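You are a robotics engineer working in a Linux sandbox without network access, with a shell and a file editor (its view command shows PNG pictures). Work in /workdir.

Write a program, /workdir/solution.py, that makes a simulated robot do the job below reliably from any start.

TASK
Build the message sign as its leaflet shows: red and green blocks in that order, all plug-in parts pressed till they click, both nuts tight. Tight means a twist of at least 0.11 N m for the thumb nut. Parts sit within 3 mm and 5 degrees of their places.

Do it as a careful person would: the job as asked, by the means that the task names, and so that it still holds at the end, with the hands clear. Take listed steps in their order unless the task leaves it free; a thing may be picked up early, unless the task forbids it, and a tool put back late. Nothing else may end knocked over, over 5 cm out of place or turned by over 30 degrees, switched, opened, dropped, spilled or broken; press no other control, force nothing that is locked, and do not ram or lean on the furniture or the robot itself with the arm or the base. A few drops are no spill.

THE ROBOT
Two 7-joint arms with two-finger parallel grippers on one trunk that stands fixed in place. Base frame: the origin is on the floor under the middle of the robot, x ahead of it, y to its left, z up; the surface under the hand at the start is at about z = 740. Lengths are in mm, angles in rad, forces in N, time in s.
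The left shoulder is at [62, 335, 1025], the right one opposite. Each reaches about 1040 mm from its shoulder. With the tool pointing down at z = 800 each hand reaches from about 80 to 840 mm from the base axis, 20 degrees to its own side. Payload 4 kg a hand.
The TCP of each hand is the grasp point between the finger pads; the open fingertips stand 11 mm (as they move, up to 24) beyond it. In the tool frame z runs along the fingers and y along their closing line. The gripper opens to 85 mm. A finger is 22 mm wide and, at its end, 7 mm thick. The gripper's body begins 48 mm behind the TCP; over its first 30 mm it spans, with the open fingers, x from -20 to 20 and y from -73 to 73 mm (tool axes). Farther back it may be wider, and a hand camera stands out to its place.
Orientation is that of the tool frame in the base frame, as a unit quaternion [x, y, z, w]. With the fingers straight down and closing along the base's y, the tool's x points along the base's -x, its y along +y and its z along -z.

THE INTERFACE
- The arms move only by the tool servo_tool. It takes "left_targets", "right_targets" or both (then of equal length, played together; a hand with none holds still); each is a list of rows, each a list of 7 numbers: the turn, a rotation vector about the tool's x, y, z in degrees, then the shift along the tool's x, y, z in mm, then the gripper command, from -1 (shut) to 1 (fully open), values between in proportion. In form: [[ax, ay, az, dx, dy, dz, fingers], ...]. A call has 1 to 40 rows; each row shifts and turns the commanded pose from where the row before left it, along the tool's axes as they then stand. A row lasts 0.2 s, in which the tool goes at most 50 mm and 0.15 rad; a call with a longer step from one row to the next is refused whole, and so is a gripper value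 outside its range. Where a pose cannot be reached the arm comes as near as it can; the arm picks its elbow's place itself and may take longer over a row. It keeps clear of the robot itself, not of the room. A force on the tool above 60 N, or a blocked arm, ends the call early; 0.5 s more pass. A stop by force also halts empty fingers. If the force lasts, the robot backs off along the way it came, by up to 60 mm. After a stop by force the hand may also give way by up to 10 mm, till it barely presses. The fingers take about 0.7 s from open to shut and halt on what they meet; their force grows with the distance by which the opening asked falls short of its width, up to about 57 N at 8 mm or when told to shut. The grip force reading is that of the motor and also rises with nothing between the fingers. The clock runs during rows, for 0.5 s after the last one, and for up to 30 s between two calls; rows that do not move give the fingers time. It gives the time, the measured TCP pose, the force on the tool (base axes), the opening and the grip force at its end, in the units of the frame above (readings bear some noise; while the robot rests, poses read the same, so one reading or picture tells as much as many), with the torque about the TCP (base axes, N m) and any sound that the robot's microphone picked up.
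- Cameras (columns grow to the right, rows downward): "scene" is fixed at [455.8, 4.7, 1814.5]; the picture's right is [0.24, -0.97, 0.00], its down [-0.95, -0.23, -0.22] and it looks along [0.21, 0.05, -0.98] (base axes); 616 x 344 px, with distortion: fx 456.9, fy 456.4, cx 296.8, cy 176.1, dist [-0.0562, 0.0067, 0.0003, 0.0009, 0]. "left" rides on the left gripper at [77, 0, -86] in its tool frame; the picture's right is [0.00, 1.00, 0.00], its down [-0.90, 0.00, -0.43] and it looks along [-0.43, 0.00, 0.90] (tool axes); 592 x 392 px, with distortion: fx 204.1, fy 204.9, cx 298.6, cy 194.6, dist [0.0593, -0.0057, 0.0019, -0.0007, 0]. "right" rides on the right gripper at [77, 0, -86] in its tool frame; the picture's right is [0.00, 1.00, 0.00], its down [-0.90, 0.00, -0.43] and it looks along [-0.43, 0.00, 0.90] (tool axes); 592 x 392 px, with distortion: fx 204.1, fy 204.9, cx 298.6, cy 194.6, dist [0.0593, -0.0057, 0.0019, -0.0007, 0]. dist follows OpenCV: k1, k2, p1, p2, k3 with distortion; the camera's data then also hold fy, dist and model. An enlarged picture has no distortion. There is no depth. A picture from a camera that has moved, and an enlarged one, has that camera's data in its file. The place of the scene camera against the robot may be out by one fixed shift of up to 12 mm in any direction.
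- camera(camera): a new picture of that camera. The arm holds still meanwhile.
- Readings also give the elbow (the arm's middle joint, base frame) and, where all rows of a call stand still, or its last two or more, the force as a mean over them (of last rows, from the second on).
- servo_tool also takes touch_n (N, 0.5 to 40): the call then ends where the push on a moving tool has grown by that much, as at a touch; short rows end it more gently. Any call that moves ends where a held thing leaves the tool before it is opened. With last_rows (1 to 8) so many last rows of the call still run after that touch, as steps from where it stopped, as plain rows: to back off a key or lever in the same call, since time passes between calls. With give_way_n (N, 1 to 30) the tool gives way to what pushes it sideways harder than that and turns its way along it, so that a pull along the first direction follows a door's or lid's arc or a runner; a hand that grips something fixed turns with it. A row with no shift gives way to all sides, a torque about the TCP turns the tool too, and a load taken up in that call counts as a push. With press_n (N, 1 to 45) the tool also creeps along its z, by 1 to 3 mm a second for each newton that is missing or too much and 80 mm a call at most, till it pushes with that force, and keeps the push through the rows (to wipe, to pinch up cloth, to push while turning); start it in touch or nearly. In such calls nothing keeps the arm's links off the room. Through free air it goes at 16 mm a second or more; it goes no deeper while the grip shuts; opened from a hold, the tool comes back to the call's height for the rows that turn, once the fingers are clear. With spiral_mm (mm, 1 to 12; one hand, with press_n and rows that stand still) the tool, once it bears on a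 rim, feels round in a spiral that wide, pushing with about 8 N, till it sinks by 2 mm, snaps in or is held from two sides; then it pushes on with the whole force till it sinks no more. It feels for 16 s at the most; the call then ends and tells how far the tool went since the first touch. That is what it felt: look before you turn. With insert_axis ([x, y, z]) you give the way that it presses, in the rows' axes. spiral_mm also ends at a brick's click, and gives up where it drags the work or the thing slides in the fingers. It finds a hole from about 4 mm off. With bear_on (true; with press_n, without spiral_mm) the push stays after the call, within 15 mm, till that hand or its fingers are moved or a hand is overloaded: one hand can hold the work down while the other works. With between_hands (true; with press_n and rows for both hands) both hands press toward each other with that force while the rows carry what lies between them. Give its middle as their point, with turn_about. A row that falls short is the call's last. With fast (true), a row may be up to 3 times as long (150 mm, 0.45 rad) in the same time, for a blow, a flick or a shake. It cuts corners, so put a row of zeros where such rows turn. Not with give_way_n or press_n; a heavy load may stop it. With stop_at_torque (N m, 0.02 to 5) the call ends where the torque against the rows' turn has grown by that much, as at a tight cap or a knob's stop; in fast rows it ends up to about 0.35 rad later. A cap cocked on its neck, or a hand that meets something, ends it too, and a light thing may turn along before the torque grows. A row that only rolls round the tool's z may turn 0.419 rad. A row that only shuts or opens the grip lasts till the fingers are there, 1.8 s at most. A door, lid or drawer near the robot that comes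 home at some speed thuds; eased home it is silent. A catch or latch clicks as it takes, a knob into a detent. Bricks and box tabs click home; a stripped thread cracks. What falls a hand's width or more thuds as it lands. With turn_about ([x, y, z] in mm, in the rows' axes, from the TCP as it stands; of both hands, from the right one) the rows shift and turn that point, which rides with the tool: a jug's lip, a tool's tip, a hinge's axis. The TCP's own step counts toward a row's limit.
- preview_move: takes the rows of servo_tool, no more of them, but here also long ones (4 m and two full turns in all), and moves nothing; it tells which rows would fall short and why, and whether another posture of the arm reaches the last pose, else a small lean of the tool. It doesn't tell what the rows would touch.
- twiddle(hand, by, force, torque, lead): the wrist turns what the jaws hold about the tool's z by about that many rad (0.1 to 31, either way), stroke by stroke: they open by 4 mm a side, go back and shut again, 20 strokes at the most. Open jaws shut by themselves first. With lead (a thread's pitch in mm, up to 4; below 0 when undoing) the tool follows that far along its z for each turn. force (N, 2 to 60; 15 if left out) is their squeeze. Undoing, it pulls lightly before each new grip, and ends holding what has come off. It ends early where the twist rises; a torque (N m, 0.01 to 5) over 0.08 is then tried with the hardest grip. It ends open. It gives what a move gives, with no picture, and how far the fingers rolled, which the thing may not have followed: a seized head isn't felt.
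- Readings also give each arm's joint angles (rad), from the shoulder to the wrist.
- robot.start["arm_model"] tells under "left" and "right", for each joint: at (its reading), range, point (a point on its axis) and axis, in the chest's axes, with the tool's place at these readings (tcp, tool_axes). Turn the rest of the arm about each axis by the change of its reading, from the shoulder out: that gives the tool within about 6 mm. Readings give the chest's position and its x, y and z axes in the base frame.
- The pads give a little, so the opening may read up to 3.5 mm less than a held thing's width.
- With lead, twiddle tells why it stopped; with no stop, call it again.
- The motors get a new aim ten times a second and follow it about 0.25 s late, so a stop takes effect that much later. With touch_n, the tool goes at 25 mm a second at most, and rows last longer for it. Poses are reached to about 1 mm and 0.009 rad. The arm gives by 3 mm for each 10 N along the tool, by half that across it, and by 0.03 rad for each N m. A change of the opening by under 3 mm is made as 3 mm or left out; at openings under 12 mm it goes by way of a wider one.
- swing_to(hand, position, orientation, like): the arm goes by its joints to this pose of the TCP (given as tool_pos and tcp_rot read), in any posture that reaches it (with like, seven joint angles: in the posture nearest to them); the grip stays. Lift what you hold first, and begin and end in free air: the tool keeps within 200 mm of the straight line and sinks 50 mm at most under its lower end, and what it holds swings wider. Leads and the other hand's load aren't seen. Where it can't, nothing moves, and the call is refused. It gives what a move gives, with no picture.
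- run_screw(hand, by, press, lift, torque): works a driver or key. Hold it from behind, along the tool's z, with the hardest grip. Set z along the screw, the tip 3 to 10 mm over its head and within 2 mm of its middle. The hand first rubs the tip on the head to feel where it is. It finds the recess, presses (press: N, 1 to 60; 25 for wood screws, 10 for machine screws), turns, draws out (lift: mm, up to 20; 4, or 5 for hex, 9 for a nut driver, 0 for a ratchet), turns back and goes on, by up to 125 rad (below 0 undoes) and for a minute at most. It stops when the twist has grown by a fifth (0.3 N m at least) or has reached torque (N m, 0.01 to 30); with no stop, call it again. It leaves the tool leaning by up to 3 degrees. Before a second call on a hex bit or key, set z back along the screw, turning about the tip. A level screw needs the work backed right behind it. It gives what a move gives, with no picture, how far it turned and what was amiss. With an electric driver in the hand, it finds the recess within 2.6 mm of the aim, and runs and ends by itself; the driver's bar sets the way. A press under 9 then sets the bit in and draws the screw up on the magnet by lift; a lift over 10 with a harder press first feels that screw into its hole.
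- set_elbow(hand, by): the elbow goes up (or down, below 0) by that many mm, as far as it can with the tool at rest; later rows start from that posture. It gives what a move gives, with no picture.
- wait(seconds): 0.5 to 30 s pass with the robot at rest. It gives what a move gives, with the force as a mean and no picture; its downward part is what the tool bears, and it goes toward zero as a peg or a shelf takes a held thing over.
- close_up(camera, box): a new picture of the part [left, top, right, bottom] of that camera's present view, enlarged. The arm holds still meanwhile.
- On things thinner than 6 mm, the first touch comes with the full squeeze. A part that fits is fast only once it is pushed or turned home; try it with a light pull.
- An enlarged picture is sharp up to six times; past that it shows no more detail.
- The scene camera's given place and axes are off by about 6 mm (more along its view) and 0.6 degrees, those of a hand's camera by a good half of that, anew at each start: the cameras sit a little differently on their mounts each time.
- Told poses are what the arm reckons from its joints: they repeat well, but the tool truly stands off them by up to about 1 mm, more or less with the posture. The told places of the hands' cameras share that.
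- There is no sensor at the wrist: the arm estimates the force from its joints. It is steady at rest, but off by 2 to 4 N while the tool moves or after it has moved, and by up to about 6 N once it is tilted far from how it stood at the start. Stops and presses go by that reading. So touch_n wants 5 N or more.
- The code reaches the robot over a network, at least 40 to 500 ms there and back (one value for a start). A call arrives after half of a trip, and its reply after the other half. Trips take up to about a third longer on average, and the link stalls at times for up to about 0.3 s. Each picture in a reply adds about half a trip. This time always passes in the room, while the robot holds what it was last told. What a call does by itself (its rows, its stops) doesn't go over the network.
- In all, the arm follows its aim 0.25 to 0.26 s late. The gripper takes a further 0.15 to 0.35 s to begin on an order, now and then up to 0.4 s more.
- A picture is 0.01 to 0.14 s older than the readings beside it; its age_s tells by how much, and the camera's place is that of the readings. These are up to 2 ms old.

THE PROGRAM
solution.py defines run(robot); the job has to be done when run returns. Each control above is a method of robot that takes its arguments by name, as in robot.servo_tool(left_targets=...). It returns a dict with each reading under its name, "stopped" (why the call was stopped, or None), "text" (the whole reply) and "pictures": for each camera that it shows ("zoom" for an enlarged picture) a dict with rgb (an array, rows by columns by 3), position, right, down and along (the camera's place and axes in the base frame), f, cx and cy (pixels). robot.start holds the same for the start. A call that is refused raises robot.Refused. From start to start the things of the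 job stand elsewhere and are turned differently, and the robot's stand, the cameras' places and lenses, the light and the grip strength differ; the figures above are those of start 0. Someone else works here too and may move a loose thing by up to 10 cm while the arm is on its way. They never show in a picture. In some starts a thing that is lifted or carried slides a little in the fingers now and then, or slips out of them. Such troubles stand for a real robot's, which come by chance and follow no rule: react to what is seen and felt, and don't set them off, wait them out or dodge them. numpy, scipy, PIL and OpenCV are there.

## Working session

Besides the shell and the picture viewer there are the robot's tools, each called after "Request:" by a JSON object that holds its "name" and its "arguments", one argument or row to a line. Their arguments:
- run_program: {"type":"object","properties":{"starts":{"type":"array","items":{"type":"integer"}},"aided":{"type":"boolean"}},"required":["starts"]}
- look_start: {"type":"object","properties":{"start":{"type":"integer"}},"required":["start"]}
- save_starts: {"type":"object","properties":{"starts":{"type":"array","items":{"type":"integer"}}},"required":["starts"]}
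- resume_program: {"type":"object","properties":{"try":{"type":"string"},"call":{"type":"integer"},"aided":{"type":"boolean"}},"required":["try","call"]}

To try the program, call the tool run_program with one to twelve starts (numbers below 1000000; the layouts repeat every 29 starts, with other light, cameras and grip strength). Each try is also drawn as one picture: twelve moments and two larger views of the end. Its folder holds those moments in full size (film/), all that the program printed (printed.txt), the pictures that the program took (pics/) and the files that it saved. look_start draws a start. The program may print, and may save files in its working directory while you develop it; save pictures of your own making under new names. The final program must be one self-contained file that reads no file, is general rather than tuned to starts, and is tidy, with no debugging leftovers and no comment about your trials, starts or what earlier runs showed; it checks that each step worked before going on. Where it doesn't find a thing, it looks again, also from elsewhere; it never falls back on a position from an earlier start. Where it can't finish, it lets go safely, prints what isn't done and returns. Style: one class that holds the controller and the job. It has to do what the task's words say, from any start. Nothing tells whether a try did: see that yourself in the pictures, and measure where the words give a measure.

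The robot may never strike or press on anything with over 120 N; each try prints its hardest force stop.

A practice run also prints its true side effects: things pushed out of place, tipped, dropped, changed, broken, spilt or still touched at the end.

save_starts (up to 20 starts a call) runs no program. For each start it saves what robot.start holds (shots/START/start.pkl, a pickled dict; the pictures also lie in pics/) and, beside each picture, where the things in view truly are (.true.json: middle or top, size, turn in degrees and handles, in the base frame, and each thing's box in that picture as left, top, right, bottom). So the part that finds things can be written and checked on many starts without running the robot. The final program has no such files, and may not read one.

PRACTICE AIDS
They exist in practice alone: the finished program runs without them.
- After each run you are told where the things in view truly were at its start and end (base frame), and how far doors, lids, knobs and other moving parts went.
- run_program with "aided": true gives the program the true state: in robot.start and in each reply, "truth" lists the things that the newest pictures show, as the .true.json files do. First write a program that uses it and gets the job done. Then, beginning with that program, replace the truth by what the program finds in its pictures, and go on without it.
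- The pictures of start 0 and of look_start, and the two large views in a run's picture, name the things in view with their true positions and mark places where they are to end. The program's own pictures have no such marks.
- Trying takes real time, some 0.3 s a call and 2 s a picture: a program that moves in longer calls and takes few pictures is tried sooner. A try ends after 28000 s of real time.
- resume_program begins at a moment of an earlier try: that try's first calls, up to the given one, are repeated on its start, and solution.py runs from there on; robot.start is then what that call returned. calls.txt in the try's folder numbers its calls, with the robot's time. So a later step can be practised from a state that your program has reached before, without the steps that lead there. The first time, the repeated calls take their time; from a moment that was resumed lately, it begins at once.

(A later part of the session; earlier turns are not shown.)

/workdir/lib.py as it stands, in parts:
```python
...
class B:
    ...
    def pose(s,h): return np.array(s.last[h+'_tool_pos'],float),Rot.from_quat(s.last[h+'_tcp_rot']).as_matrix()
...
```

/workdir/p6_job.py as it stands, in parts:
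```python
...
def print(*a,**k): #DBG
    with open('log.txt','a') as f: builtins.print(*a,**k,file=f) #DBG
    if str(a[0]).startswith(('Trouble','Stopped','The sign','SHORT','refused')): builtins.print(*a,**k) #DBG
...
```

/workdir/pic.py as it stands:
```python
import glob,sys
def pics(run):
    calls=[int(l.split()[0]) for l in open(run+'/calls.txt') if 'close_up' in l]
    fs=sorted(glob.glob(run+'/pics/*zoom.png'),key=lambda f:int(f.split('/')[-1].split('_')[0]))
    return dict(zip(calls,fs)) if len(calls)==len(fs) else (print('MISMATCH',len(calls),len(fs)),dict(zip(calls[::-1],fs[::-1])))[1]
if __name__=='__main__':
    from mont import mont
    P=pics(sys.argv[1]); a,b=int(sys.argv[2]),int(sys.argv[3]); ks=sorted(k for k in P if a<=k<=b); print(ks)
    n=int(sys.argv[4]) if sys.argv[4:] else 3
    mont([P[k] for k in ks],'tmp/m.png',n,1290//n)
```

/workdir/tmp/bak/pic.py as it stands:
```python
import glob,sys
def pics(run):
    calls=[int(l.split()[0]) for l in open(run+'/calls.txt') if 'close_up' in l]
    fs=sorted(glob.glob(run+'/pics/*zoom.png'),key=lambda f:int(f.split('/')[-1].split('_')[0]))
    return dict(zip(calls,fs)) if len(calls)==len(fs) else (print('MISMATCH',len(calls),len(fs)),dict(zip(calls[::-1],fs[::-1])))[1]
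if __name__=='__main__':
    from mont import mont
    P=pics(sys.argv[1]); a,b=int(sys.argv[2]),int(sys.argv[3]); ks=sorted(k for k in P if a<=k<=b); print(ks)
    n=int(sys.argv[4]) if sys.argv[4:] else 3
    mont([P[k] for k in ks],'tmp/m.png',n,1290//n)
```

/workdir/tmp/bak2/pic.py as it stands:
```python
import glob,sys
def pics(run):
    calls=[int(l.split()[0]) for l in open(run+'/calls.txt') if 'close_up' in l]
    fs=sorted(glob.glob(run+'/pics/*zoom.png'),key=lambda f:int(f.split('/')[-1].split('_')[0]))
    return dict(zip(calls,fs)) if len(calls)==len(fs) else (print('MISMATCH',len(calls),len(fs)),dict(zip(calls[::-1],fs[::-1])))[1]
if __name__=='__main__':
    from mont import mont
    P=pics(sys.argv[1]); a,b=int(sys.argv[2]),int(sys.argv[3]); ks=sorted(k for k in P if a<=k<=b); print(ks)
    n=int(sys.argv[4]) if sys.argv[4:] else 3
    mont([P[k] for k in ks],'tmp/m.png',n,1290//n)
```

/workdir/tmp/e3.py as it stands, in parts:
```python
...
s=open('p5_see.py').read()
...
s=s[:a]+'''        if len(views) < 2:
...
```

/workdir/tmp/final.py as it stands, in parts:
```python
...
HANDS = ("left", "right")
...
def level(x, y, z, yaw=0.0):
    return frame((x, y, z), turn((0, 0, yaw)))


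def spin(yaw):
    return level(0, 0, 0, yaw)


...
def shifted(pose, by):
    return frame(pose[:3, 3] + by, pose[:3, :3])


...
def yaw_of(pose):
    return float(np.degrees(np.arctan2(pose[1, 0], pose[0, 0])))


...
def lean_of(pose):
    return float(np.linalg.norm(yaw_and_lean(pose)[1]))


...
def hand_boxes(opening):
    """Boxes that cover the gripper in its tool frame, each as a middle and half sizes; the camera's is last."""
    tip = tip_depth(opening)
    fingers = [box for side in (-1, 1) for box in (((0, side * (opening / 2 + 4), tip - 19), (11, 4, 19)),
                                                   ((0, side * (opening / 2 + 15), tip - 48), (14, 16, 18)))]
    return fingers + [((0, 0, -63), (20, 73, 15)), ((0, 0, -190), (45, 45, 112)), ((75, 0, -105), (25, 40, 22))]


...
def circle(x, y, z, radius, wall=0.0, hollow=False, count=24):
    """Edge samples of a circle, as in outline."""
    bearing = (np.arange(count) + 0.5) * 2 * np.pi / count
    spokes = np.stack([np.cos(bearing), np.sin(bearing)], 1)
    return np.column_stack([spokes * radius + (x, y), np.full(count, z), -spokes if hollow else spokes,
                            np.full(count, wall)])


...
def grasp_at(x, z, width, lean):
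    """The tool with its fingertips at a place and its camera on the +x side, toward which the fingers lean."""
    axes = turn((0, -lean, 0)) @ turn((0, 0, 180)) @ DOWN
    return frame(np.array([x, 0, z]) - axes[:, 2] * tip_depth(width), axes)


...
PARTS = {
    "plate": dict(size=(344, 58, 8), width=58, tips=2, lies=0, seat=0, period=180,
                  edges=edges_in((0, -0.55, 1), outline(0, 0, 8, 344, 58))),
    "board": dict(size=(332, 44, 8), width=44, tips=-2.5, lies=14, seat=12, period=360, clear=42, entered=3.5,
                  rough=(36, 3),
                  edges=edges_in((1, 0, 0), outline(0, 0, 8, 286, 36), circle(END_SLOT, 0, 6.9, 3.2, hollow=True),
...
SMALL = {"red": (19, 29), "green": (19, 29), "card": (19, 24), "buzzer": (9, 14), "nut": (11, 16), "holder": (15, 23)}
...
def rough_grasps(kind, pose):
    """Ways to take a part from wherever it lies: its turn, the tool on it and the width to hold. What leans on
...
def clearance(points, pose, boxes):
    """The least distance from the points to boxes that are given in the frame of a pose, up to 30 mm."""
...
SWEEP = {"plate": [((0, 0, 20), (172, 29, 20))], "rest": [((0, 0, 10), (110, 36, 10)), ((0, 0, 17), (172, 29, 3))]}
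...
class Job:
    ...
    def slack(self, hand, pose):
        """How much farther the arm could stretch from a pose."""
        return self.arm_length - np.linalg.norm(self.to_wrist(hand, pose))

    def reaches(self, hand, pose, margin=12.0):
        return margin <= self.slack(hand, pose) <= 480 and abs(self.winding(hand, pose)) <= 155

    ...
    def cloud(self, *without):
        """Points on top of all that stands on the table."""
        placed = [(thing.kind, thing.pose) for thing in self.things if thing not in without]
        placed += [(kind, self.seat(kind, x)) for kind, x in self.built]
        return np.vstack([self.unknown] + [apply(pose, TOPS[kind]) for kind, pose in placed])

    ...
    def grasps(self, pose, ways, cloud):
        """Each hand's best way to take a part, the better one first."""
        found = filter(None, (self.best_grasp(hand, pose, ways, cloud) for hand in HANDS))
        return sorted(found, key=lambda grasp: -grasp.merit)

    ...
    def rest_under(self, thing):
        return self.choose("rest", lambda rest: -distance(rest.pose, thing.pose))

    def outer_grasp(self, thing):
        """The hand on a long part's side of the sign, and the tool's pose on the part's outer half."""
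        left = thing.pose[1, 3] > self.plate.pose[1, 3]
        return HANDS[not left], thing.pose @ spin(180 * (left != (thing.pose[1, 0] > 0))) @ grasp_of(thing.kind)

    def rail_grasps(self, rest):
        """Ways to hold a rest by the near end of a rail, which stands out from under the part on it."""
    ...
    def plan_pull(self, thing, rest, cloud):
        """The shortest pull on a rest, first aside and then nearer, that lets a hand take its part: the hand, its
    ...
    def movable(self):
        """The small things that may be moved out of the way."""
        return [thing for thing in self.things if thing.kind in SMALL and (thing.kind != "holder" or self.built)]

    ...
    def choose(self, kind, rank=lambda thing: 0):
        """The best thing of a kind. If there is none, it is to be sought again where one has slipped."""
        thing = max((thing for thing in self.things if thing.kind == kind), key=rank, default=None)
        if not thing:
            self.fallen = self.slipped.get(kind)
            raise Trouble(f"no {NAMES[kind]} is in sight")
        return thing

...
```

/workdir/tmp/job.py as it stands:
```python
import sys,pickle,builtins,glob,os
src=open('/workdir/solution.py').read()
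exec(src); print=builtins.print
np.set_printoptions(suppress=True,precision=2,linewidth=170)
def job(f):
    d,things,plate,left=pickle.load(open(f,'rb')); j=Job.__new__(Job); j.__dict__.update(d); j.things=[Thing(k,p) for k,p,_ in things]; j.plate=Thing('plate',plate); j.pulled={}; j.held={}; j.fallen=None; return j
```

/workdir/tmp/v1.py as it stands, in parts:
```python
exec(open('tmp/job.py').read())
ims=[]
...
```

```bash
cd /workdir; echo ---160; grep -nE "step (window|bezel)|stock|drag|Trouble" runs/083_start160/log.txt | tail -14 | cut -c1-260; echo ---161; grep -nE -A8 "bezel slipped" runs/083_start161/log.txt | cut -c1-220; grep -E "step bezel|stock" runs/083_start161/log.txt | tail -3 | cut -c1-260; echo ---162; grep -nE -m1 -A26 "step window" runs/083_start162/log.txt | cut -c1-200
```

```text
---160
187:== step bezel 0 t 1138 call 587
189:Trouble: there is no room to work.
190:stock [('rest', 549, 139, 92), ('rest', 859, -236, 92), ('rest', 858, 207, 90), ('bezel', 859, -236, 92), ('nut', 632, -86, 0), ('nut', 504, -206, 0), ('holder', 740, -321, 0)]
191:== step bezel 0 t 1184 call 607
193:Trouble: there is no room to work.
194:stock [('rest', 549, 139, 92), ('rest', 859, -236, 92), ('rest', 858, 207, 90), ('bezel', 859, -236, 92), ('nut', 632, -86, 0), ('nut', 504, -208, 0), ('holder', 740, -321, 0)]
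195:== step bezel 0 t 1228 call 627
197:Trouble: there is no room to work.
198:stock [('rest', 549, 139, 92), ('rest', 859, -236, 92), ('rest', 858, 207, 90), ('bezel', 859, -238, 92), ('nut', 632, -84, 0), ('nut', 504, -206, 0), ('holder', 740, -322, 0)]
199:== step bezel 0 t 1274 call 647
201:Trouble: there is no room to work.
202:stock [('rest', 549, 139, 92), ('rest', 859, -236, 92), ('rest', 858, 207, 90), ('bezel', 859, -236, 92), ('nut', 632, -86, 0), ('nut', 504, -206, 0), ('holder', 740, -321, 0)]
203:== step bezel 0 t 1320 call 667
205:Trouble: there is no room to work.
---161
152:Trouble: the bezel slipped.
153-  postures [('bezel', 0.93, [687.0, -200.0, 740.0])]
154-  postures [('bezel', 0.93, [687.0, -200.0, 740.0])]
155-  FALLEN bezel 0.93 [ 686.5 -200.4  739.9] 95.2 [0. 0.] spot [ 624. -158.]
156-Trouble: the bezel could not be taken where it lay.
157-  postures [('bezel', 0.89, [687.0, -200.0, 740.0])]
158-  postures [('bezel', 0.89, [687.0, -200.0, 740.0])]
159-  FALLEN bezel 0.89 [ 686.9 -200.5  739.8] 95.1 [-0.  0.] spot [ 687. -200.]
160-Trouble: the bezel could not be taken where it lay.
== step bezel 0 t 1553 call 629
stock [('rest', 454, 114, 87), ('rest', 762, -251, 94), ('rest', 722, 109, 87), ('bezel', 684, -208, 94), ('nut', 578, -406, 0), ('nut', 546, -288, 0), ('holder', 640, -369, 0)]
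== step bezel 0 t 1705 call 665
---162
155:== step window 0 t 806 call 432
156-  locate window 0.7 0.78 [752.8 267.1 753.8] 82.85
157-  locate window 0.41 0.61 [752.8 266.4 754. ] 82.88
158-Trouble: the window is no longer there.
159-  postures [('window', 0.95, [753.0, 267.0, 753.0])]
160-  postures [('window', 0.95, [753.0, 267.0, 753.0])]
161-  FALLEN window 0.95 [752.6 266.7 753.4] 82.9 [-0. -0.] spot [753. 267.]
162-stock [('rest', 459, 252, 87), ('rest', 712, -188, 87), ('rest', 752, 266, 82), ('bezel', 712, -186, 87), ('window', 752, 266, 82), ('nut', 682, -400, 0), ('nut', 426, -232, 0), ('holder', 640, -2
163-== step window 0 t 885 call 461
164-  locate window 0.69 0.9 [752.8 267.  753.8] 82.85
165-  locate window 0.43 0.54 [752.8 266.3 754. ] 82.85
166-Trouble: the window is no longer there.
167-  postures [('window', 0.95, [753.0, 267.0, 753.0])]
168-  postures [('window', 0.95, [753.0, 267.0, 753.0])]
169-  FALLEN window 0.95 [752.7 266.9 753.5] 82.9 [-0. -0.] spot [753. 267.]
170-stock [('rest', 459, 252, 87), ('rest', 712, -188, 87), ('rest', 752, 266, 82), ('bezel', 712, -188, 87), ('window', 752, 266, 82), ('nut', 682, -400, 0), ('nut', 426, -230, 0), ('holder', 640, -2
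171-== step window 0 t 972 call 489
172-  locate window 0.69 0.89 [752.8 266.7 753.7] 82.85
173-  locate window 0.42 0.63 [752.7 266.4 754. ] 82.85
174-Trouble: the window is no longer there.
175-  postures [('window', 0.94, [753.0, 267.0, 754.0])]
176-  postures [('window', 0.94, [753.0, 267.0, 754.0])]
177-  FALLEN window 0.94 [752.5 266.8 753.5] 82.9 [-0. -0.] spot [753. 267.]
178-stock [('rest', 459, 252, 87), ('rest', 712, -188, 87), ('rest', 752, 266, 82), ('bezel', 712, -188, 87), ('window', 752, 266, 82), ('nut', 682, -400, 0), ('nut', 424, -230, 0), ('holder', 640, -2
179-== step window 0 t 1061 call 517
180-  locate window 0.69 0.77 [753.2 267.  753.8] 82.84
181-  locate window 0.44 0.53 [753.7 273.5 754. ] 82.87
```

```bash
cd /workdir && python3 pic.py runs/083_start162 432 445 2; cp tmp/m.png tmp/m162.png; grep -h "locate window" runs/083_*/log.txt runs/075_*/log.txt runs/069_*/log.txt | awk '{print $3,$4}' | sort -n | head -30 | tr '\n' ';'; echo; cat > tmp/map.py <<'EOF'
exec(open('tmp/job.py').read())
ims=[]
for f in sys.argv[1:]:
    j=job(f); im=np.full((640,1200,3),255,np.uint8)
    for p in j.cloud(): cv2.circle(im,(int(550-p[1]),int(1000-p[0])),1,(0,int(np.clip((p[2]-740)*5,0,255)),0),-1)
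    for t in j.things: cv2.putText(im,t.kind,(int(550-t.pose[1,3]),int(1000-t.pose[0,3])),0,0.5,(0,0,255))
    ims.append(im); print(f,j.sign[:3,3],yaw_of(j.sign),j.shoulder)
cv2.imwrite('tmp/m.png',np.vstack(ims))
EOF
./px tmp/map.py runs/083_start160/state_607.pkl runs/083_start161/state_629.pkl
```

```text
[432, 434, 436, 438, 440, 442]
0.41 0.58;0.41 0.61;0.42 0.55;0.42 0.61;0.42 0.62;0.42 0.63;0.43 0.54;0.44 0.53;0.48 0.73;0.56 0.83;0.57 0.8;0.6 0.82;0.61 0.77;0.61 0.81;0.62 0.82;0.62 0.82;0.64 0.74;0.64 0.75;0.65 0.83;0.65 0.89;0.65 0.91;0.66 0.87;0.66 0.89;0.66 0.89;0.66 0.91;0.67 0.79;0.67 0.87;0.67 0.87;0.68 0.75;0.69 0.77;
runs/083_start160/state_607.pkl [691.86 -51.88 740.  ] 95.99414587217326 {'left': array([  59.9,  335.4, 1024.8]), 'right': array([  58.2, -335. , 1024.8])}
runs/083_start161/state_629.pkl [614.9  -91.32 740.  ] 93.27082981679068 {'left': array([  59.4,  335.4, 1024.8]), 'right': array([  59.3, -335.2, 1024.8])}
```

View /workdir/tmp/m162.png

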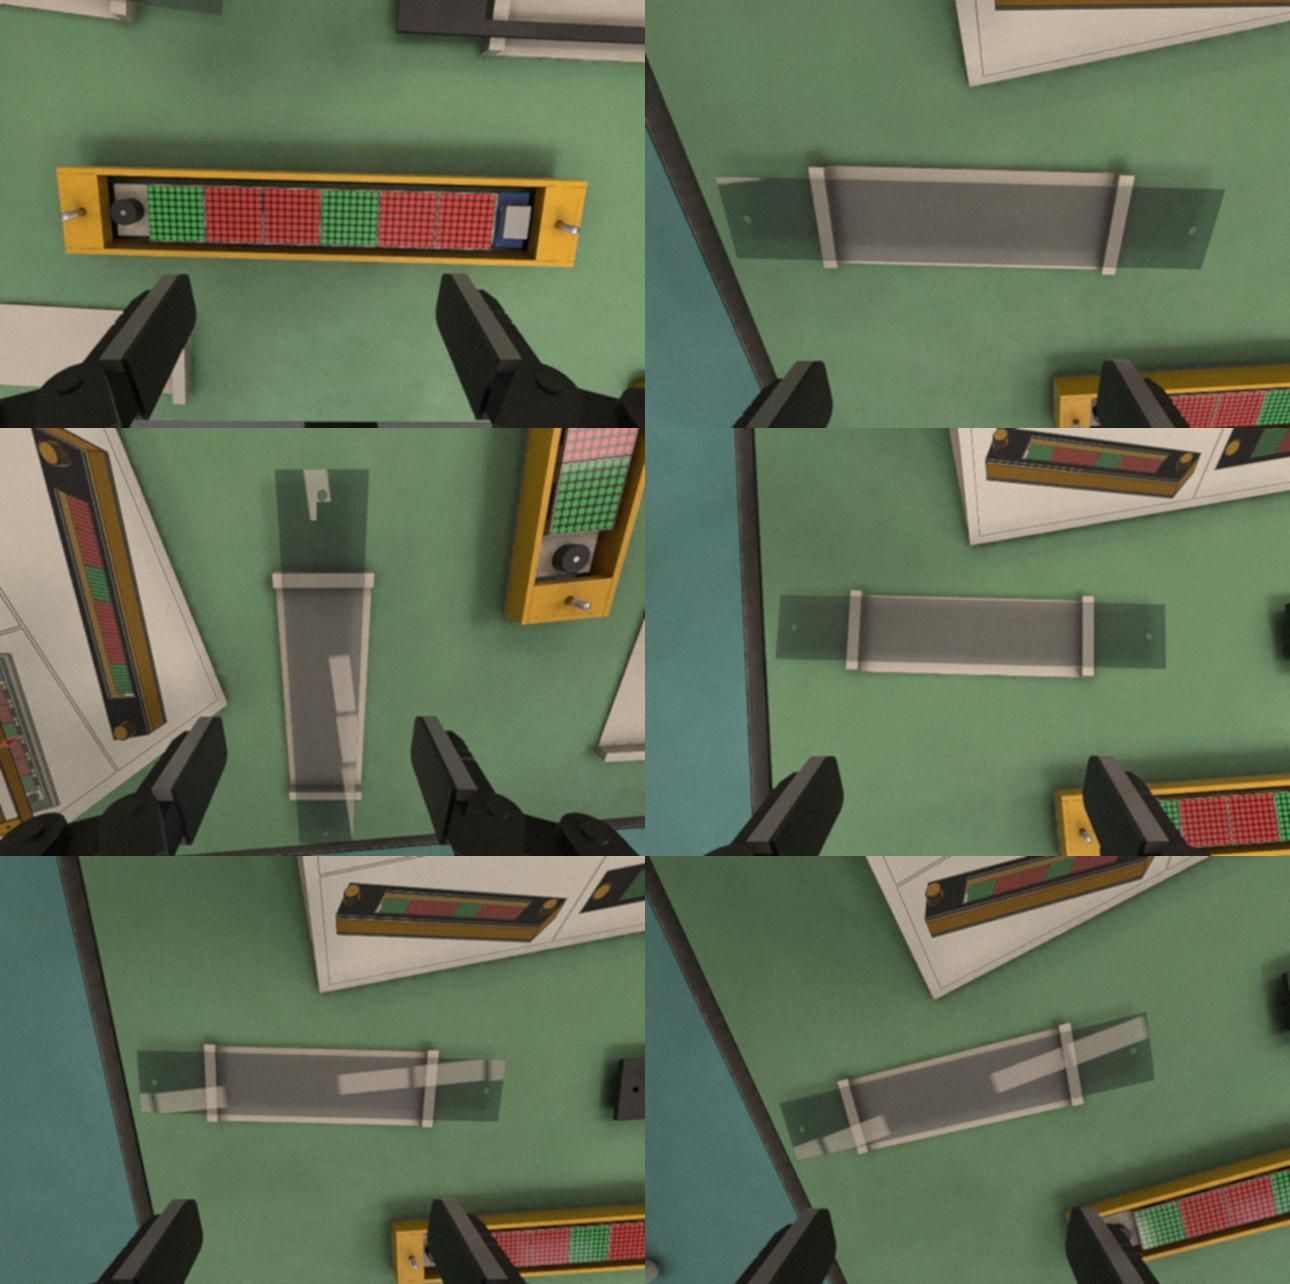

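View /workdir/tmp/m.png

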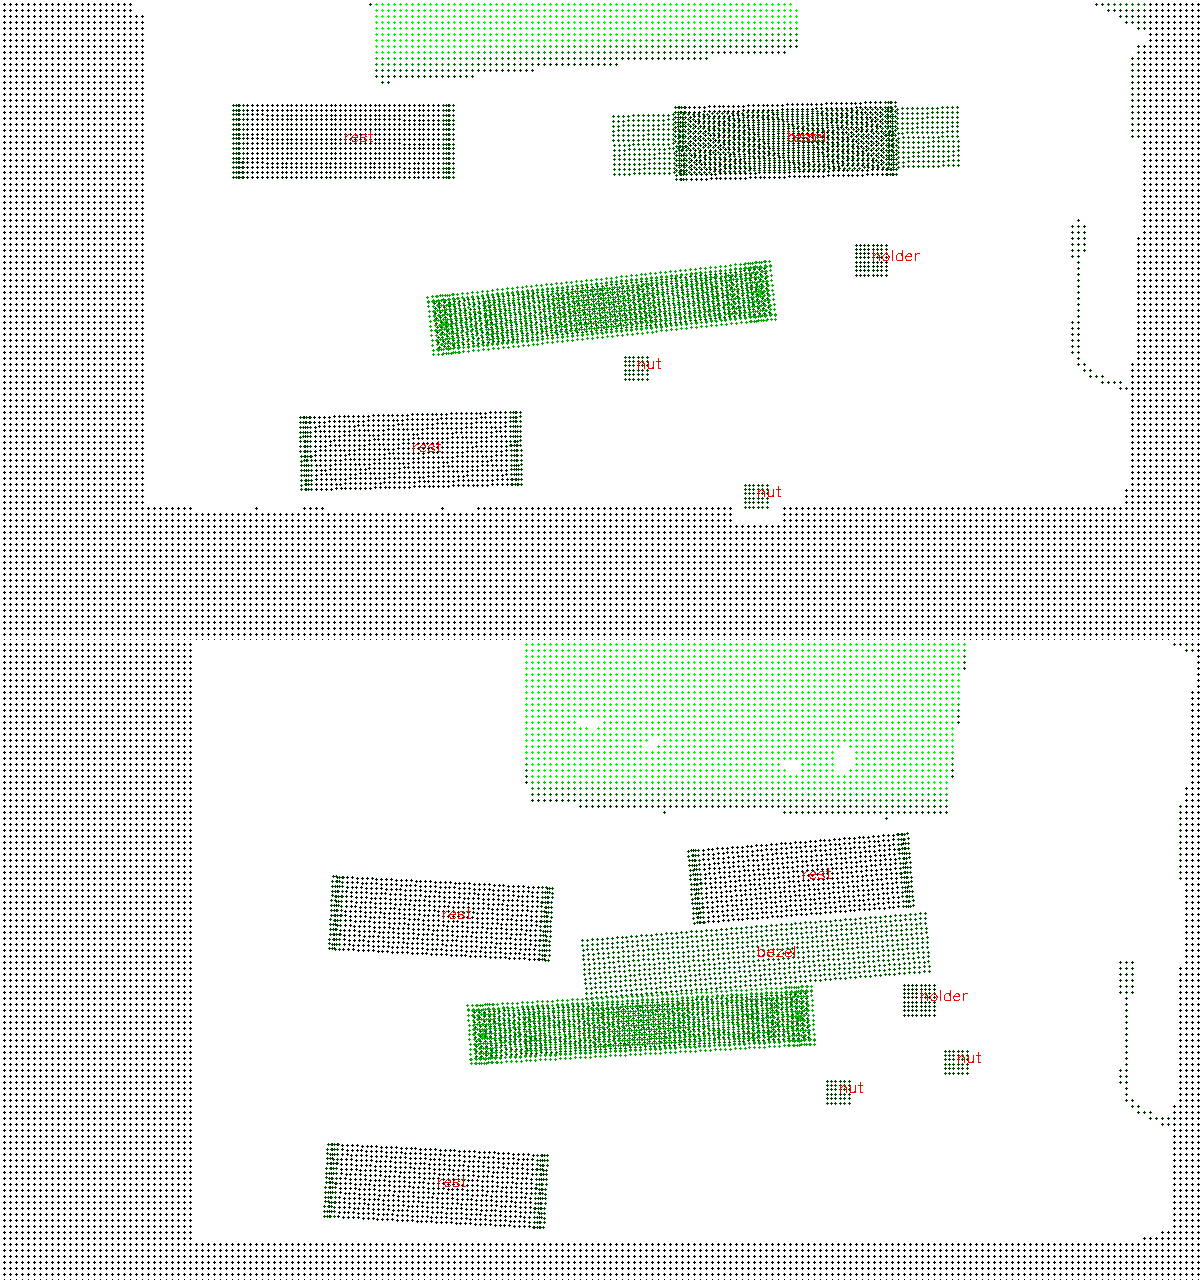

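```bash
cd /workdir && cat > tmp/d160.py <<'EOF'
exec(open('tmp/job.py').read())
j=job('runs/083_start160/state_607.pkl'); j.homes
b=j.choose('bezel'); rest=j.rest_under(b); cloud=j.cloud(b,rest,*j.movable())
taker,take=j.outer_grasp(b); print(taker,take[:3,3],j.slack(taker,take))
for dx in range(0,-100,-12):
    print(dx,[ (round(j.slack(taker,shifted(take,(dx,dy,0)))), round(clearance(cloud,shifted(rest.pose,(dx,dy,0)),SWEEP['rest'])), round(clearance(cloud,shifted(take,(dx,dy,0)),hand_boxes(68)))) for dy in (-90,-45,0,45)])
print([(h,(rest.pose@t)[:3,3].round(),round(j.slack(h,rest.pose@t)),round(lean_of(rest.pose@t)),round(clearance(cloud,rest.pose@t,hand_boxes(24)))) for h,t in j.rail_grasps(rest)])
j0=job(sorted(glob.glob('runs/083_start160/state_*.pkl'),key=lambda s:int(s.split('_')[-1][:-4]))[0])
j0.plate=j0.choose('plate')
for t in j0.things:
    if PARTS[t.kind]['lies']:
        r=j0.rest_under(t); loose=[q for q in j0.things if q.kind in SMALL]
        p=j0.plan_pull(t,r,j0.cloud(t,r,j0.plate,*loose)); print(t.kind,t.pose[:2,3],p and (p[0],(r.pose@p[1])[:3,3],[q[:2,3] for q in p[2]]))
EOF
./px tmp/d160.py; head -12 runs/083_start160/log.txt | cut -c1-330; grep -n -B1 -A3 drag runs/083_start160/log.txt | cut -c1-150
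```

```text
right [ 860.83 -305.98  771.68] -69.9566203975761
0 [(-72, 30, 30), (-70, 30, 30), (-70, 30, 30), (-73, 30, 30)]
-12 [(-60, 30, 30), (-58, 30, 30), (-58, 30, 30), (-61, 30, 30)]
-24 [(-48, 30, 30), (-46, 30, 30), (-46, 30, 30), (-49, 30, 30)]
-36 [(-36, 30, 30), (-34, 30, 30), (-34, 30, 30), (-37, 30, 30)]
-48 [(-24, 27, 30), (-22, 30, 30), (-22, 30, 30), (-25, 30, 30)]
-60 [(-12, 22, 30), (-10, 23, 30), (-10, 24, 30), (-13, 25, 30)]
-72 [(0, 10, 30), (2, 11, 30), (2, 12, 30), (-1, 13, 29)]
-84 [(12, -2, 30), (14, -1, 30), (14, 0, 30), (11, 1, 27)]
-96 [(24, -4, 30), (26, -8, 30), (26, -8, 30), (22, -8, 26)]
[('right', array([ 816., -342.,  768.]), 56, 15, 30), ('right', array([ 811., -132.,  768.]), 32, 15, 30), ('right', array([ 814., -342.,  768.]), 95, 22, 30), ('right', array([ 808., -132.,  768.]), 69, 22, 30), ('right', array([ 812., -342.,  768.]), 136, 30, 30), ('right', array([ 806., -132.,  768.]), 110, 30, 30)]
board [549. 139.] ('left', array([506.35,  32.85, 767.8 ]), [array([549., 139.]), array([549., 139.]), array([549., 139.])])
bezel [ 859. -236.] ('right', array([ 816.35, -342.15,  767.8 ]), [array([ 859., -236.]), array([ 859., -251.]), array([ 769., -251.])])
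window [859.  206.5] ('left', array([813.59, 101.5 , 767.8 ]), [array([859. , 206.5]), array([859. , 206.5]), array([769. , 206.5])])
stock [('surround', 569, -246, 92), ('plate', 712, -36, 87), ('board', 549, 139, 92), ('rest', 549, 139, 92), ('bezel', 859, -234, 92), ('rest', 859, -234, 92), ('window', 856, 206, 90), ('rest', 856, 206, 90), ('red', 707, 215, 84), ('green', 651, 303, 78), ('card', 763, -237, 102), ('buzzer', 724, -454, 0), ('nut', 634, -84, 0
Blocks from left to right: green, red, red, green, red, red
stock [('surround', 569, -246, 92), ('plate', 712, -36, 87), ('board', 549, 139, 92), ('rest', 549, 139, 92), ('bezel', 859, -234, 92), ('rest', 859, -234, 92), ('window', 856, 206, 90), ('rest', 856, 206, 90), ('red', 707, 215, 84), ('red', 775, 327, 36), ('red', 645, -252, 36), ('red', 646, 233, 6), ('green', 651, 303, 78), ('
calib right 8 [   0.23   -0.66   -4.81   -0.03    0.02    0.48  643.   -254.91   35.55] 0.29 0.12
calib left 8 [  1.76   2.57  -2.32   0.19   0.15  -0.48 650.02 306.31  76.1 ] 0.24 0.1
stock [('surround', 566, -246, 92), ('plate', 714, -36, 87), ('board', 549, 139, 92), ('rest', 549, 139, 92), ('bezel', 859, -236, 92), ('rest', 859, -236, 92), ('window', 859, 206, 90), ('rest', 859, 206, 90), ('red', 709, 215, 84), ('red', 777, 328, 36), ('red', 643, -255, 36), ('red', 648, 232, 12), ('green', 652, 303, 78), (
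== step plate 0 t 153 call 62
  locate plate 0.74 0.97 [713.4 -36.1 739.6] 87.55
  locate plate 0.79 1.0 [712.9 -36.5 739.9] 87.5
pick plate left 7.7 0 [-0.4 -0.  -0.1] None
  taken 0.99 [ 0.31  0.06 -0.  ] [0.   0.01 0.06]
  held 0.99 [ 0.35  0.08 -0.13] [ 0.02  0.32 -0.09] [0.99, 0.94, 0.82, 0.53]
159-  locate rest 0.84 0.95 [861.4 207.7 739.8] 89.94
160:drag left [ 0.6  0.  -0.4]
161-    None 9.9 [1.3, -1.0, 0.2]
162-  locate window 0.72 0.94 [770.6 222.7 753.6] 91.31
163-  locate window 0.73 1.0 [770.9 222.6 753.9] 91.22
--
173-  locate rest 0.69 0.84 [771.6 222.2 739.6] 91.49
174:drag left [ 0.1 -0.3  0. ]
175-    None 9.9 [-0.7, -2.0, -1.4]
176-  locate bezel 0.76 0.83 [ 861.8 -235.5  753.9] 91.11
177-Trouble: there is no room to work.
```

```bash
cd /workdir && cat > tmp/d161.py <<'EOF'
exec(open('tmp/job.py').read())
j=job('runs/083_start161/state_629.pkl')
b=j.choose('bezel'); b.pose=start=level(686.7,-200.5,740,95.2); cloud=j.cloud(b)
space=[((0,0,0),(172,29,99))]
for yaw in (0,180):
  for reach in (40,100,160,220):
    way=[shifted(start,(start@spin(yaw))[:3,0]*reach*s) for s in np.linspace(0,1,8)]
    print(yaw,reach,np.round([clearance(cloud,p,space) for p in way]),len(j.grasps(way[-2],rough_grasps('bezel',way[-2]),cloud)))
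yaw=180; way=[shifted(start,(start@spin(yaw))[:3,0]*160*s) for s in np.linspace(0,1,8)]
for aside in (0,5,10,15,20):
  for roll in (0,180):
    path=[p@spin(yaw)@level(-192,aside,0,roll)@grasp_at(0,0.6,12,0) for p in way]
    print(aside,roll,np.round([clearance(cloud,p,hand_boxes(12)) for p in path]),[[int(j.reaches(h,p,9)) for p in path[::7]] for h in HANDS])
EOF
./px tmp/d161.py
```

```text
0 40 [  2.   2.   1.   1.   1.  -1.  -6. -11.] 0
0 100 [  2.   1.  -1. -14. -18. -18. -18. -18.] 0
0 160 [  2.   1. -16. -18. -18. -18. -18. -18.] 0
0 220 [  2.  -3. -18. -18. -18. -18. -18. -18.] 0
180 40 [2. 2. 2. 2. 3. 3. 3. 3.] 0
180 100 [2. 2. 3. 3. 4. 4. 4. 4.] 0
180 160 [2. 3. 3. 4. 4. 4. 4. 4.] 1
180 220 [2. 3. 4. 4. 4. 4. 4. 4.] 1
0 0 [-4. -4. -4. -4. -4. -3. -3. -2.] [[1, 0], [1, 1]]
0 180 [-4. -4. -4. -4. -4. -3. -3. -2.] [[1, 0], [1, 1]]
5 0 [-2. -2. -1. -0.  1.  1.  2.  3.] [[1, 0], [1, 1]]
5 180 [-2. -2. -1. -0.  1.  1.  2.  3.] [[1, 0], [1, 1]]
10 0 [-3.  3.  4.  5.  6.  6.  7.  8.] [[1, 0], [1, 1]]
10 180 [-3.  3.  4.  5.  6.  6.  7.  8.] [[1, 0], [1, 1]]
15 0 [-3.  8.  9. 10. 11. 11.  6.  6.] [[1, 0], [1, 1]]
15 180 [-3.  8.  9. 10. 11. 11.  6.  6.] [[1, 0], [1, 1]]
20 0 [-4. 13. 14. 15. 16. 13.  1.  1.] [[1, 0], [1, 1]]
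20 180 [-4. 13. 14. 15. 16. 13.  1.  1.] [[1, 0], [1, 1]]
```

```bash
cd /workdir && grep -n -B12 -A22 "something lies" runs/083_start165/log.txt | cut -c1-200 | grep -v postures; echo; grep -n -B6 -A14 -m1 "red block is not" runs/083_start164/log.txt | cut -c1-170; grep -n -B3 -A2 "SHORT right  \[-1[01]" runs/083_start164/log.txt | cut -c1-140 | head -30
```

```text
110-  sign 1.0 [597.77 -29.29 739.99] 96.49
111-lower buzzer right [0.38 0.45 0.39] False False 
112-  press 12 False 12.0 [-3.7, -3.9] [0.5 0.3 1.1]
113-  press 22 True 21.7 [-6.5, -7.4] [0.3 0.  0.1]
114-== step card -132 t 552 call 320
115-  locate card 0.81 1.0 [ 808.5 -194.1  740. ] 138.76
116-  locate card 0.83 1.0 [ 808.9 -194.4  740.1] 138.73
117-pick card right 8.2 15 [ 0.1  0.  -0.3] None
118-  taken 0.17 [ 0.6 -0.  -0. ] [-0.    0.   -0.02]
119-  held 0.46 [-0.06 -0.    3.56] [ 0.02 -0.04  0.05] [0.46, 0.16, 0.15, 0.18]
120-  put card 5.6 0.2
121-  put card 5.3 0.2
122:Trouble: something lies where the controller card is to go.
123-  held 0.23 [  0.07  -0.01 -13.12] [0.01 0.39 0.03] [0.0, 0.16, 0.0, 0.23]
124-  put card 5.3 0.3
125-  put card 5.3 0.3
126-stock [('rest', 479, 174, 90), ('rest', 724, -191, 88), ('rest', 776, 182, 86), ('surround', 439, -291, 96), ('bezel', 724, -188, 88), ('window', 776, 182, 87), ('card', 810, -195, 138), ('nut', 5
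127-== step card -132 t 614 call 370
128-  locate card 0.75 1.0 [ 809.2 -194.6  740. ] 138.56
129-  locate card 0.82 0.99 [ 809.2 -195.1  740.1] 138.55
130-pick card right 8.2 15 [-0.5  0.1 -0.3] None
131-  gap 0.0
132-Trouble: the fingers missed the controller card.
133-stock [('rest', 479, 174, 90), ('rest', 724, -191, 88), ('rest', 776, 182, 86), ('surround', 439, -291, 96), ('bezel', 724, -191, 88), ('window', 776, 182, 87), ('card', 807, -125, 150), ('nut', 5
134-== step card -132 t 667 call 401
135-  locate card 0.68 0.88 [ 804.4 -124.5  740. ] 151.53
136-  locate card 0.8 0.98 [ 805.  -125.   740.1] 151.6
137-pick card right 8.0 25 [ 0.2  0.  -0. ] None
138-  taken 0.88 [-0.13 -0.37 -0.  ] [ 0.01 -0.09 -0.01]
139-  held 1.0 [-0.22  0.01 -0.73] [-0.05  1.35  0.03] [1.0, 1.0, 1.0, 1.0]
140-  put card -0.8 0.2
141-  locate card 0.77 0.99 [503.8  -0.4 740. ] 179.96
142-  locate card 0.73 0.82 [504.2  -0.4 740.3] -179.96
143-pick card right 9.8 0 [ 0.1 -0.2 -0. ] None
144-  taken 0.72 [-0.17 -0.    0.01] [ 0.   -0.13  0.03]

81-  press 33 True 32.3 [-8.0, 2.2] [-1.9 -2.5 -1.2]
82-SHORT right  [ 1.56 -9.66 -0.62] 1.0442050845456838 185 [-0.002, 0.874, -0.567, 1.461, 0.517, 0.967, 0.785] [381.0, -337.0, 1297.0] [0.3, 0.3, -1.1] []
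83-== step red -96 t 463 call 232
84-  locate red 0.02 0.02 [563.9 280.6 740. ] 12.05
85-  locate red 0.0 0.0 [610.  270.5 740. ] 24.0
86-  locate red 0.0 0.0 [611.5 268.  740. ] -3.0
87:Trouble: the red block is not where it was seen.
88-  postures [('red', 1.05, [511.0, 302.0, 740.0]), ('overturned red', 0.47, [517.0, 302.0, 740.0]), ('toppled red', 0.46, [643.0, 262.0, 740.0])]
89-  FALLEN red 1.05 [510.9 302.3 739.7] -1.3 [ 0. -0.] spot [588. 292.]
90-stock [('rest', 409, 156, 86), ('rest', 684, -248, 92), ('rest', 676, 162, 93), ('red', 511, 302, -1), ('surround', 426, -248, 90), ('bezel', 682, -251, 92), ('window'
91-== step red -96 t 538 call 273
92-  locate red 0.82 1.0 [512.1 301.7 740.5] -1.38
93-  label [1.04 0.3 ]
94-  locate red 0.84 1.0 [511.9 301.8 740.3] -91.35
95-pick red left 10.0 0 [ 0.1  0.6 -0.2] None
96-  taken 1.0 [-0.49  0.4   0.21] [-0.27  0.24  0.06]
97-  held 1.0 [ 0.21 -0.04  0.2 ] [-0.13 -0.09  0.02] [1.0, 0.24, 0.58, 0.17]
98-  put red 0.2 0.4
99-  locate red 0.79 1.0 [492.7  12.2 740.4] -90.51
100-  label [0.28 1.  ]
101-  locate red 0.85 1.0 [493.2  11.9 739.8] 89.63
107-lower red right [-0.15  0.14  9.16] True False 
108-lower red right [-0.85  3.04  8.76] False False None
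109-lower red right [-7.65 -1.96  8.86] False False None
110:SHORT right  [-11.08  -0.28  -6.02] 2.659544600042781 201 [-0.101, 0.867, -0.637, 1.58, 0.611, 0.895, 0.7] [376.1, -369.0, 1300.1] [1.5,
111-  held 1.0 [0.04 0.06 0.07] [ 0.02 -0.04 -0.03] [1.0, 0.29, 0.59, 0.2]
112-  sign 0.8 [572.87 -94.16 740.02] 85.64
113-lower red right [-0.09  0.23  8.91] True False 
114-lower red right [-0.29  3.23  8.71] False False None
115-lower red right [-7.59  0.03  8.81] False False None
116:SHORT right  [-10.64   1.99  -4.8 ] 2.245287978446389 202 [-0.073, 0.855, -0.599, 1.574, 0.574, 0.89, 0.728] [373.9, -360.0, 1304.0] [2.
117-  held 1.0 [0.05 0.09 0.07] [ 0.02 -0.13 -0.02] [1.0, 0.28, 0.57, 0.18]
118-  sign 0.81 [572.73 -93.98 739.99] 85.64
--
126-lower red right [0.2  0.21 8.67] True False 
127-lower red right [-1.    2.81  8.67] False False None
128-lower red right [-8.4   0.01  8.77] False False None
129:SHORT right  [-11.05   2.05  -6.01] 2.61811418645045 200 [-0.023, 0.836, -0.517, 1.571, 0.506, 0.869, 0.768] [370.0, -343.1, 1309.2] [0.
130-  held 1.0 [0.07 0.02 0.01] [ 0.1  -0.64 -0.03] [1.0, 0.42, 0.58, 0.12]
131-  sign 0.81 [573.1  -93.74 740.  ] 85.74
--
133-lower red right [0.22 0.02 8.77] True False 
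134-lower red right [-1.18  2.92  8.87] False False None
135-lower red right [-8.78 -0.28  8.57] False False None
136:SHORT right  [-11.39   1.26  -5.2 ] 2.938537484431802 201 [-0.007, 0.826, -0.489, 1.578, 0.483, 0.86, 0.782] [367.0, -338.0, 1311.9] [1.
137-  held 1.0 [ 0.11 -0.   -0.02] [ 0.1  -0.7  -0.03] [1.0, 0.37, 0.58, 0.11]
138-  sign 0.81 [573.23 -93.83 739.96] 85.73
```

```bash
cd /workdir && sed -n 62,82p runs/083_start164/log.txt | cut -c1-130; echo ...; sed -n 102,160p runs/083_start164/log.txt | grep -vE "held|SHORT" | cut -c1-130; python3 pic.py runs/083_start165 321 345 3
```

```text
  held 1.0 [0.03 0.04 0.07] [ 0.03  0.04 -0.02] [1.0, 0.28, 0.56, 0.18]
  sign 1.0 [573.35 -95.04 740.09] 86.07
lower green right [0.29 0.05 1.16] False False 
  press 12 False 11.2 [-2.5, -1.2] [0.2 0.1 2.1]
  press 22 False 21.5 [-5.9, -3.0] [0.2 0.1 2. ]
  press 33 True 33.5 [-7.7, -5.0] [-0.4 -0.2  0.5]
== step red -58 t 396 call 201
  locate red 0.81 1.0 [ 625.  -462.5  740.4] 81.04
  label [0.24 0.97]
  locate red 0.83 1.0 [ 625.2 -462.1  740.8] -98.97
pick red right 9.4 0 [ 0.3  0.1 -0.1] None
  taken 1.0 [0.41 0.18 0.3 ] [-0.14  0.24 -0.19]
  held 1.0 [0.17 0.02 0.19] [-0.05  0.03  0.01] [1.0, 0.3, 0.53, 0.24]
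  sign 0.99 [573.26 -94.95 740.05] 86.02
   settle [ 0.83  0.32 -0.06] [-0.1  -0.02  0.08]
lower red right [ 0.63 -0.48  8.44] True False 
lower red right [-1.67 -2.58  0.84] False False None
  press 12 False 11.6 [-6.2, 4.8] [-1.6 -2.7 -0.1]
  press 22 False 21.3 [-6.7, 3.5] [-1.6 -2.7 -0.2]
  press 33 True 32.3 [-8.0, 2.2] [-1.9 -2.5 -1.2]
SHORT right  [ 1.56 -9.66 -0.62] 1.0442050845456838 185 [-0.002, 0.874, -0.567, 1.461, 0.517, 0.967, 0.785] [381.0, -337.0, 1297.0
...
pick red right 9.7 0 [ 0.   0.3 -0.3] None
  taken 1.0 [-1.19  0.1   0.17] [-0.04  0.32 -0.22]
  sign 0.81 [573.26 -94.71 739.98] 85.77
   settle [0.05 0.84 0.06] [ 0.02 -0.11  0.19]
lower red right [-0.15  0.14  9.16] True False 
lower red right [-0.85  3.04  8.76] False False None
lower red right [-7.65 -1.96  8.86] False False None
  sign 0.8 [572.87 -94.16 740.02] 85.64
lower red right [-0.09  0.23  8.91] True False 
lower red right [-0.29  3.23  8.71] False False None
lower red right [-7.59  0.03  8.81] False False None
  sign 0.81 [572.73 -93.98 739.99] 85.64
lower red right [0.31 0.02 9.14] True False 
lower red right [-1.99 -0.28  8.54] False False None
lower red right [-3.39  2.32  8.64] False False None
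  sign 0.8 [573.49 -93.55 740.02] 85.67
   settle [ 0.3  -0.09  0.07] [-0.09 -0.3   0.18]
lower red right [0.2  0.21 8.67] True False 
lower red right [-1.    2.81  8.67] False False None
lower red right [-8.4   0.01  8.77] False False None
  sign 0.81 [573.1  -93.74 740.  ] 85.74
   settle [-0.18 -0.48  0.07] [-0.41 -0.02  0.05]
lower red right [0.22 0.02 8.77] True False 
lower red right [-1.18  2.92  8.87] False False None
lower red right [-8.78 -0.28  8.57] False False None
  sign 0.81 [573.23 -93.83 739.96] 85.73
lower red right [0.03 0.22 8.8 ] True False 
lower red right [ 0.63 -1.18  8.8 ] False False None
lower red right [-0.57  1.72  8.6 ] False False None
  sign 0.8 [573.92 -93.25 739.99] 85.8
lower red right [ 0.42 -0.66  8.74] True False 
  press 12 False 11.8 [-2.5, -1.3] [ 0.5  0.4 -0.2]
  press 22 False 22.1 [-4.7, -1.6] [ 0.7  0.2 -0.3]
  press 33 True 32.5 [-6.7, -2.1] [ 0.5  0.3 -1.1]
== step buzzer 132 t 901 call 402
  locate buzzer 0.85 0.97 [ 511.4 -306.7  740.2] -0.0
  locate buzzer 0.85 1.0 [ 511.1 -306.5  740.3] 0.0
pick buzzer right 10.0 0 [-0.3  0.2 -0.3] None
  taken 0.78 [-0.2   0.23  0.01] [-0.07 -0.02 -0.  ]
  sign 1.0 [572.3  -98.01 739.95] 85.91
lower buzzer right [-0.13 -0.08  0.65] True False 
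  press 12 False 12.2 [-1.7, -3.3] [ 0.2 -0.1 -0.2]
  press 22 False 21.7 [-3.8, -4.6] [ 0.2 -0.1 -0.5]
  press 33 True 32.4 [-7.4, -9.2] [ 0.1 -0.5 -1.4]
[325, 328, 333, 338]
```

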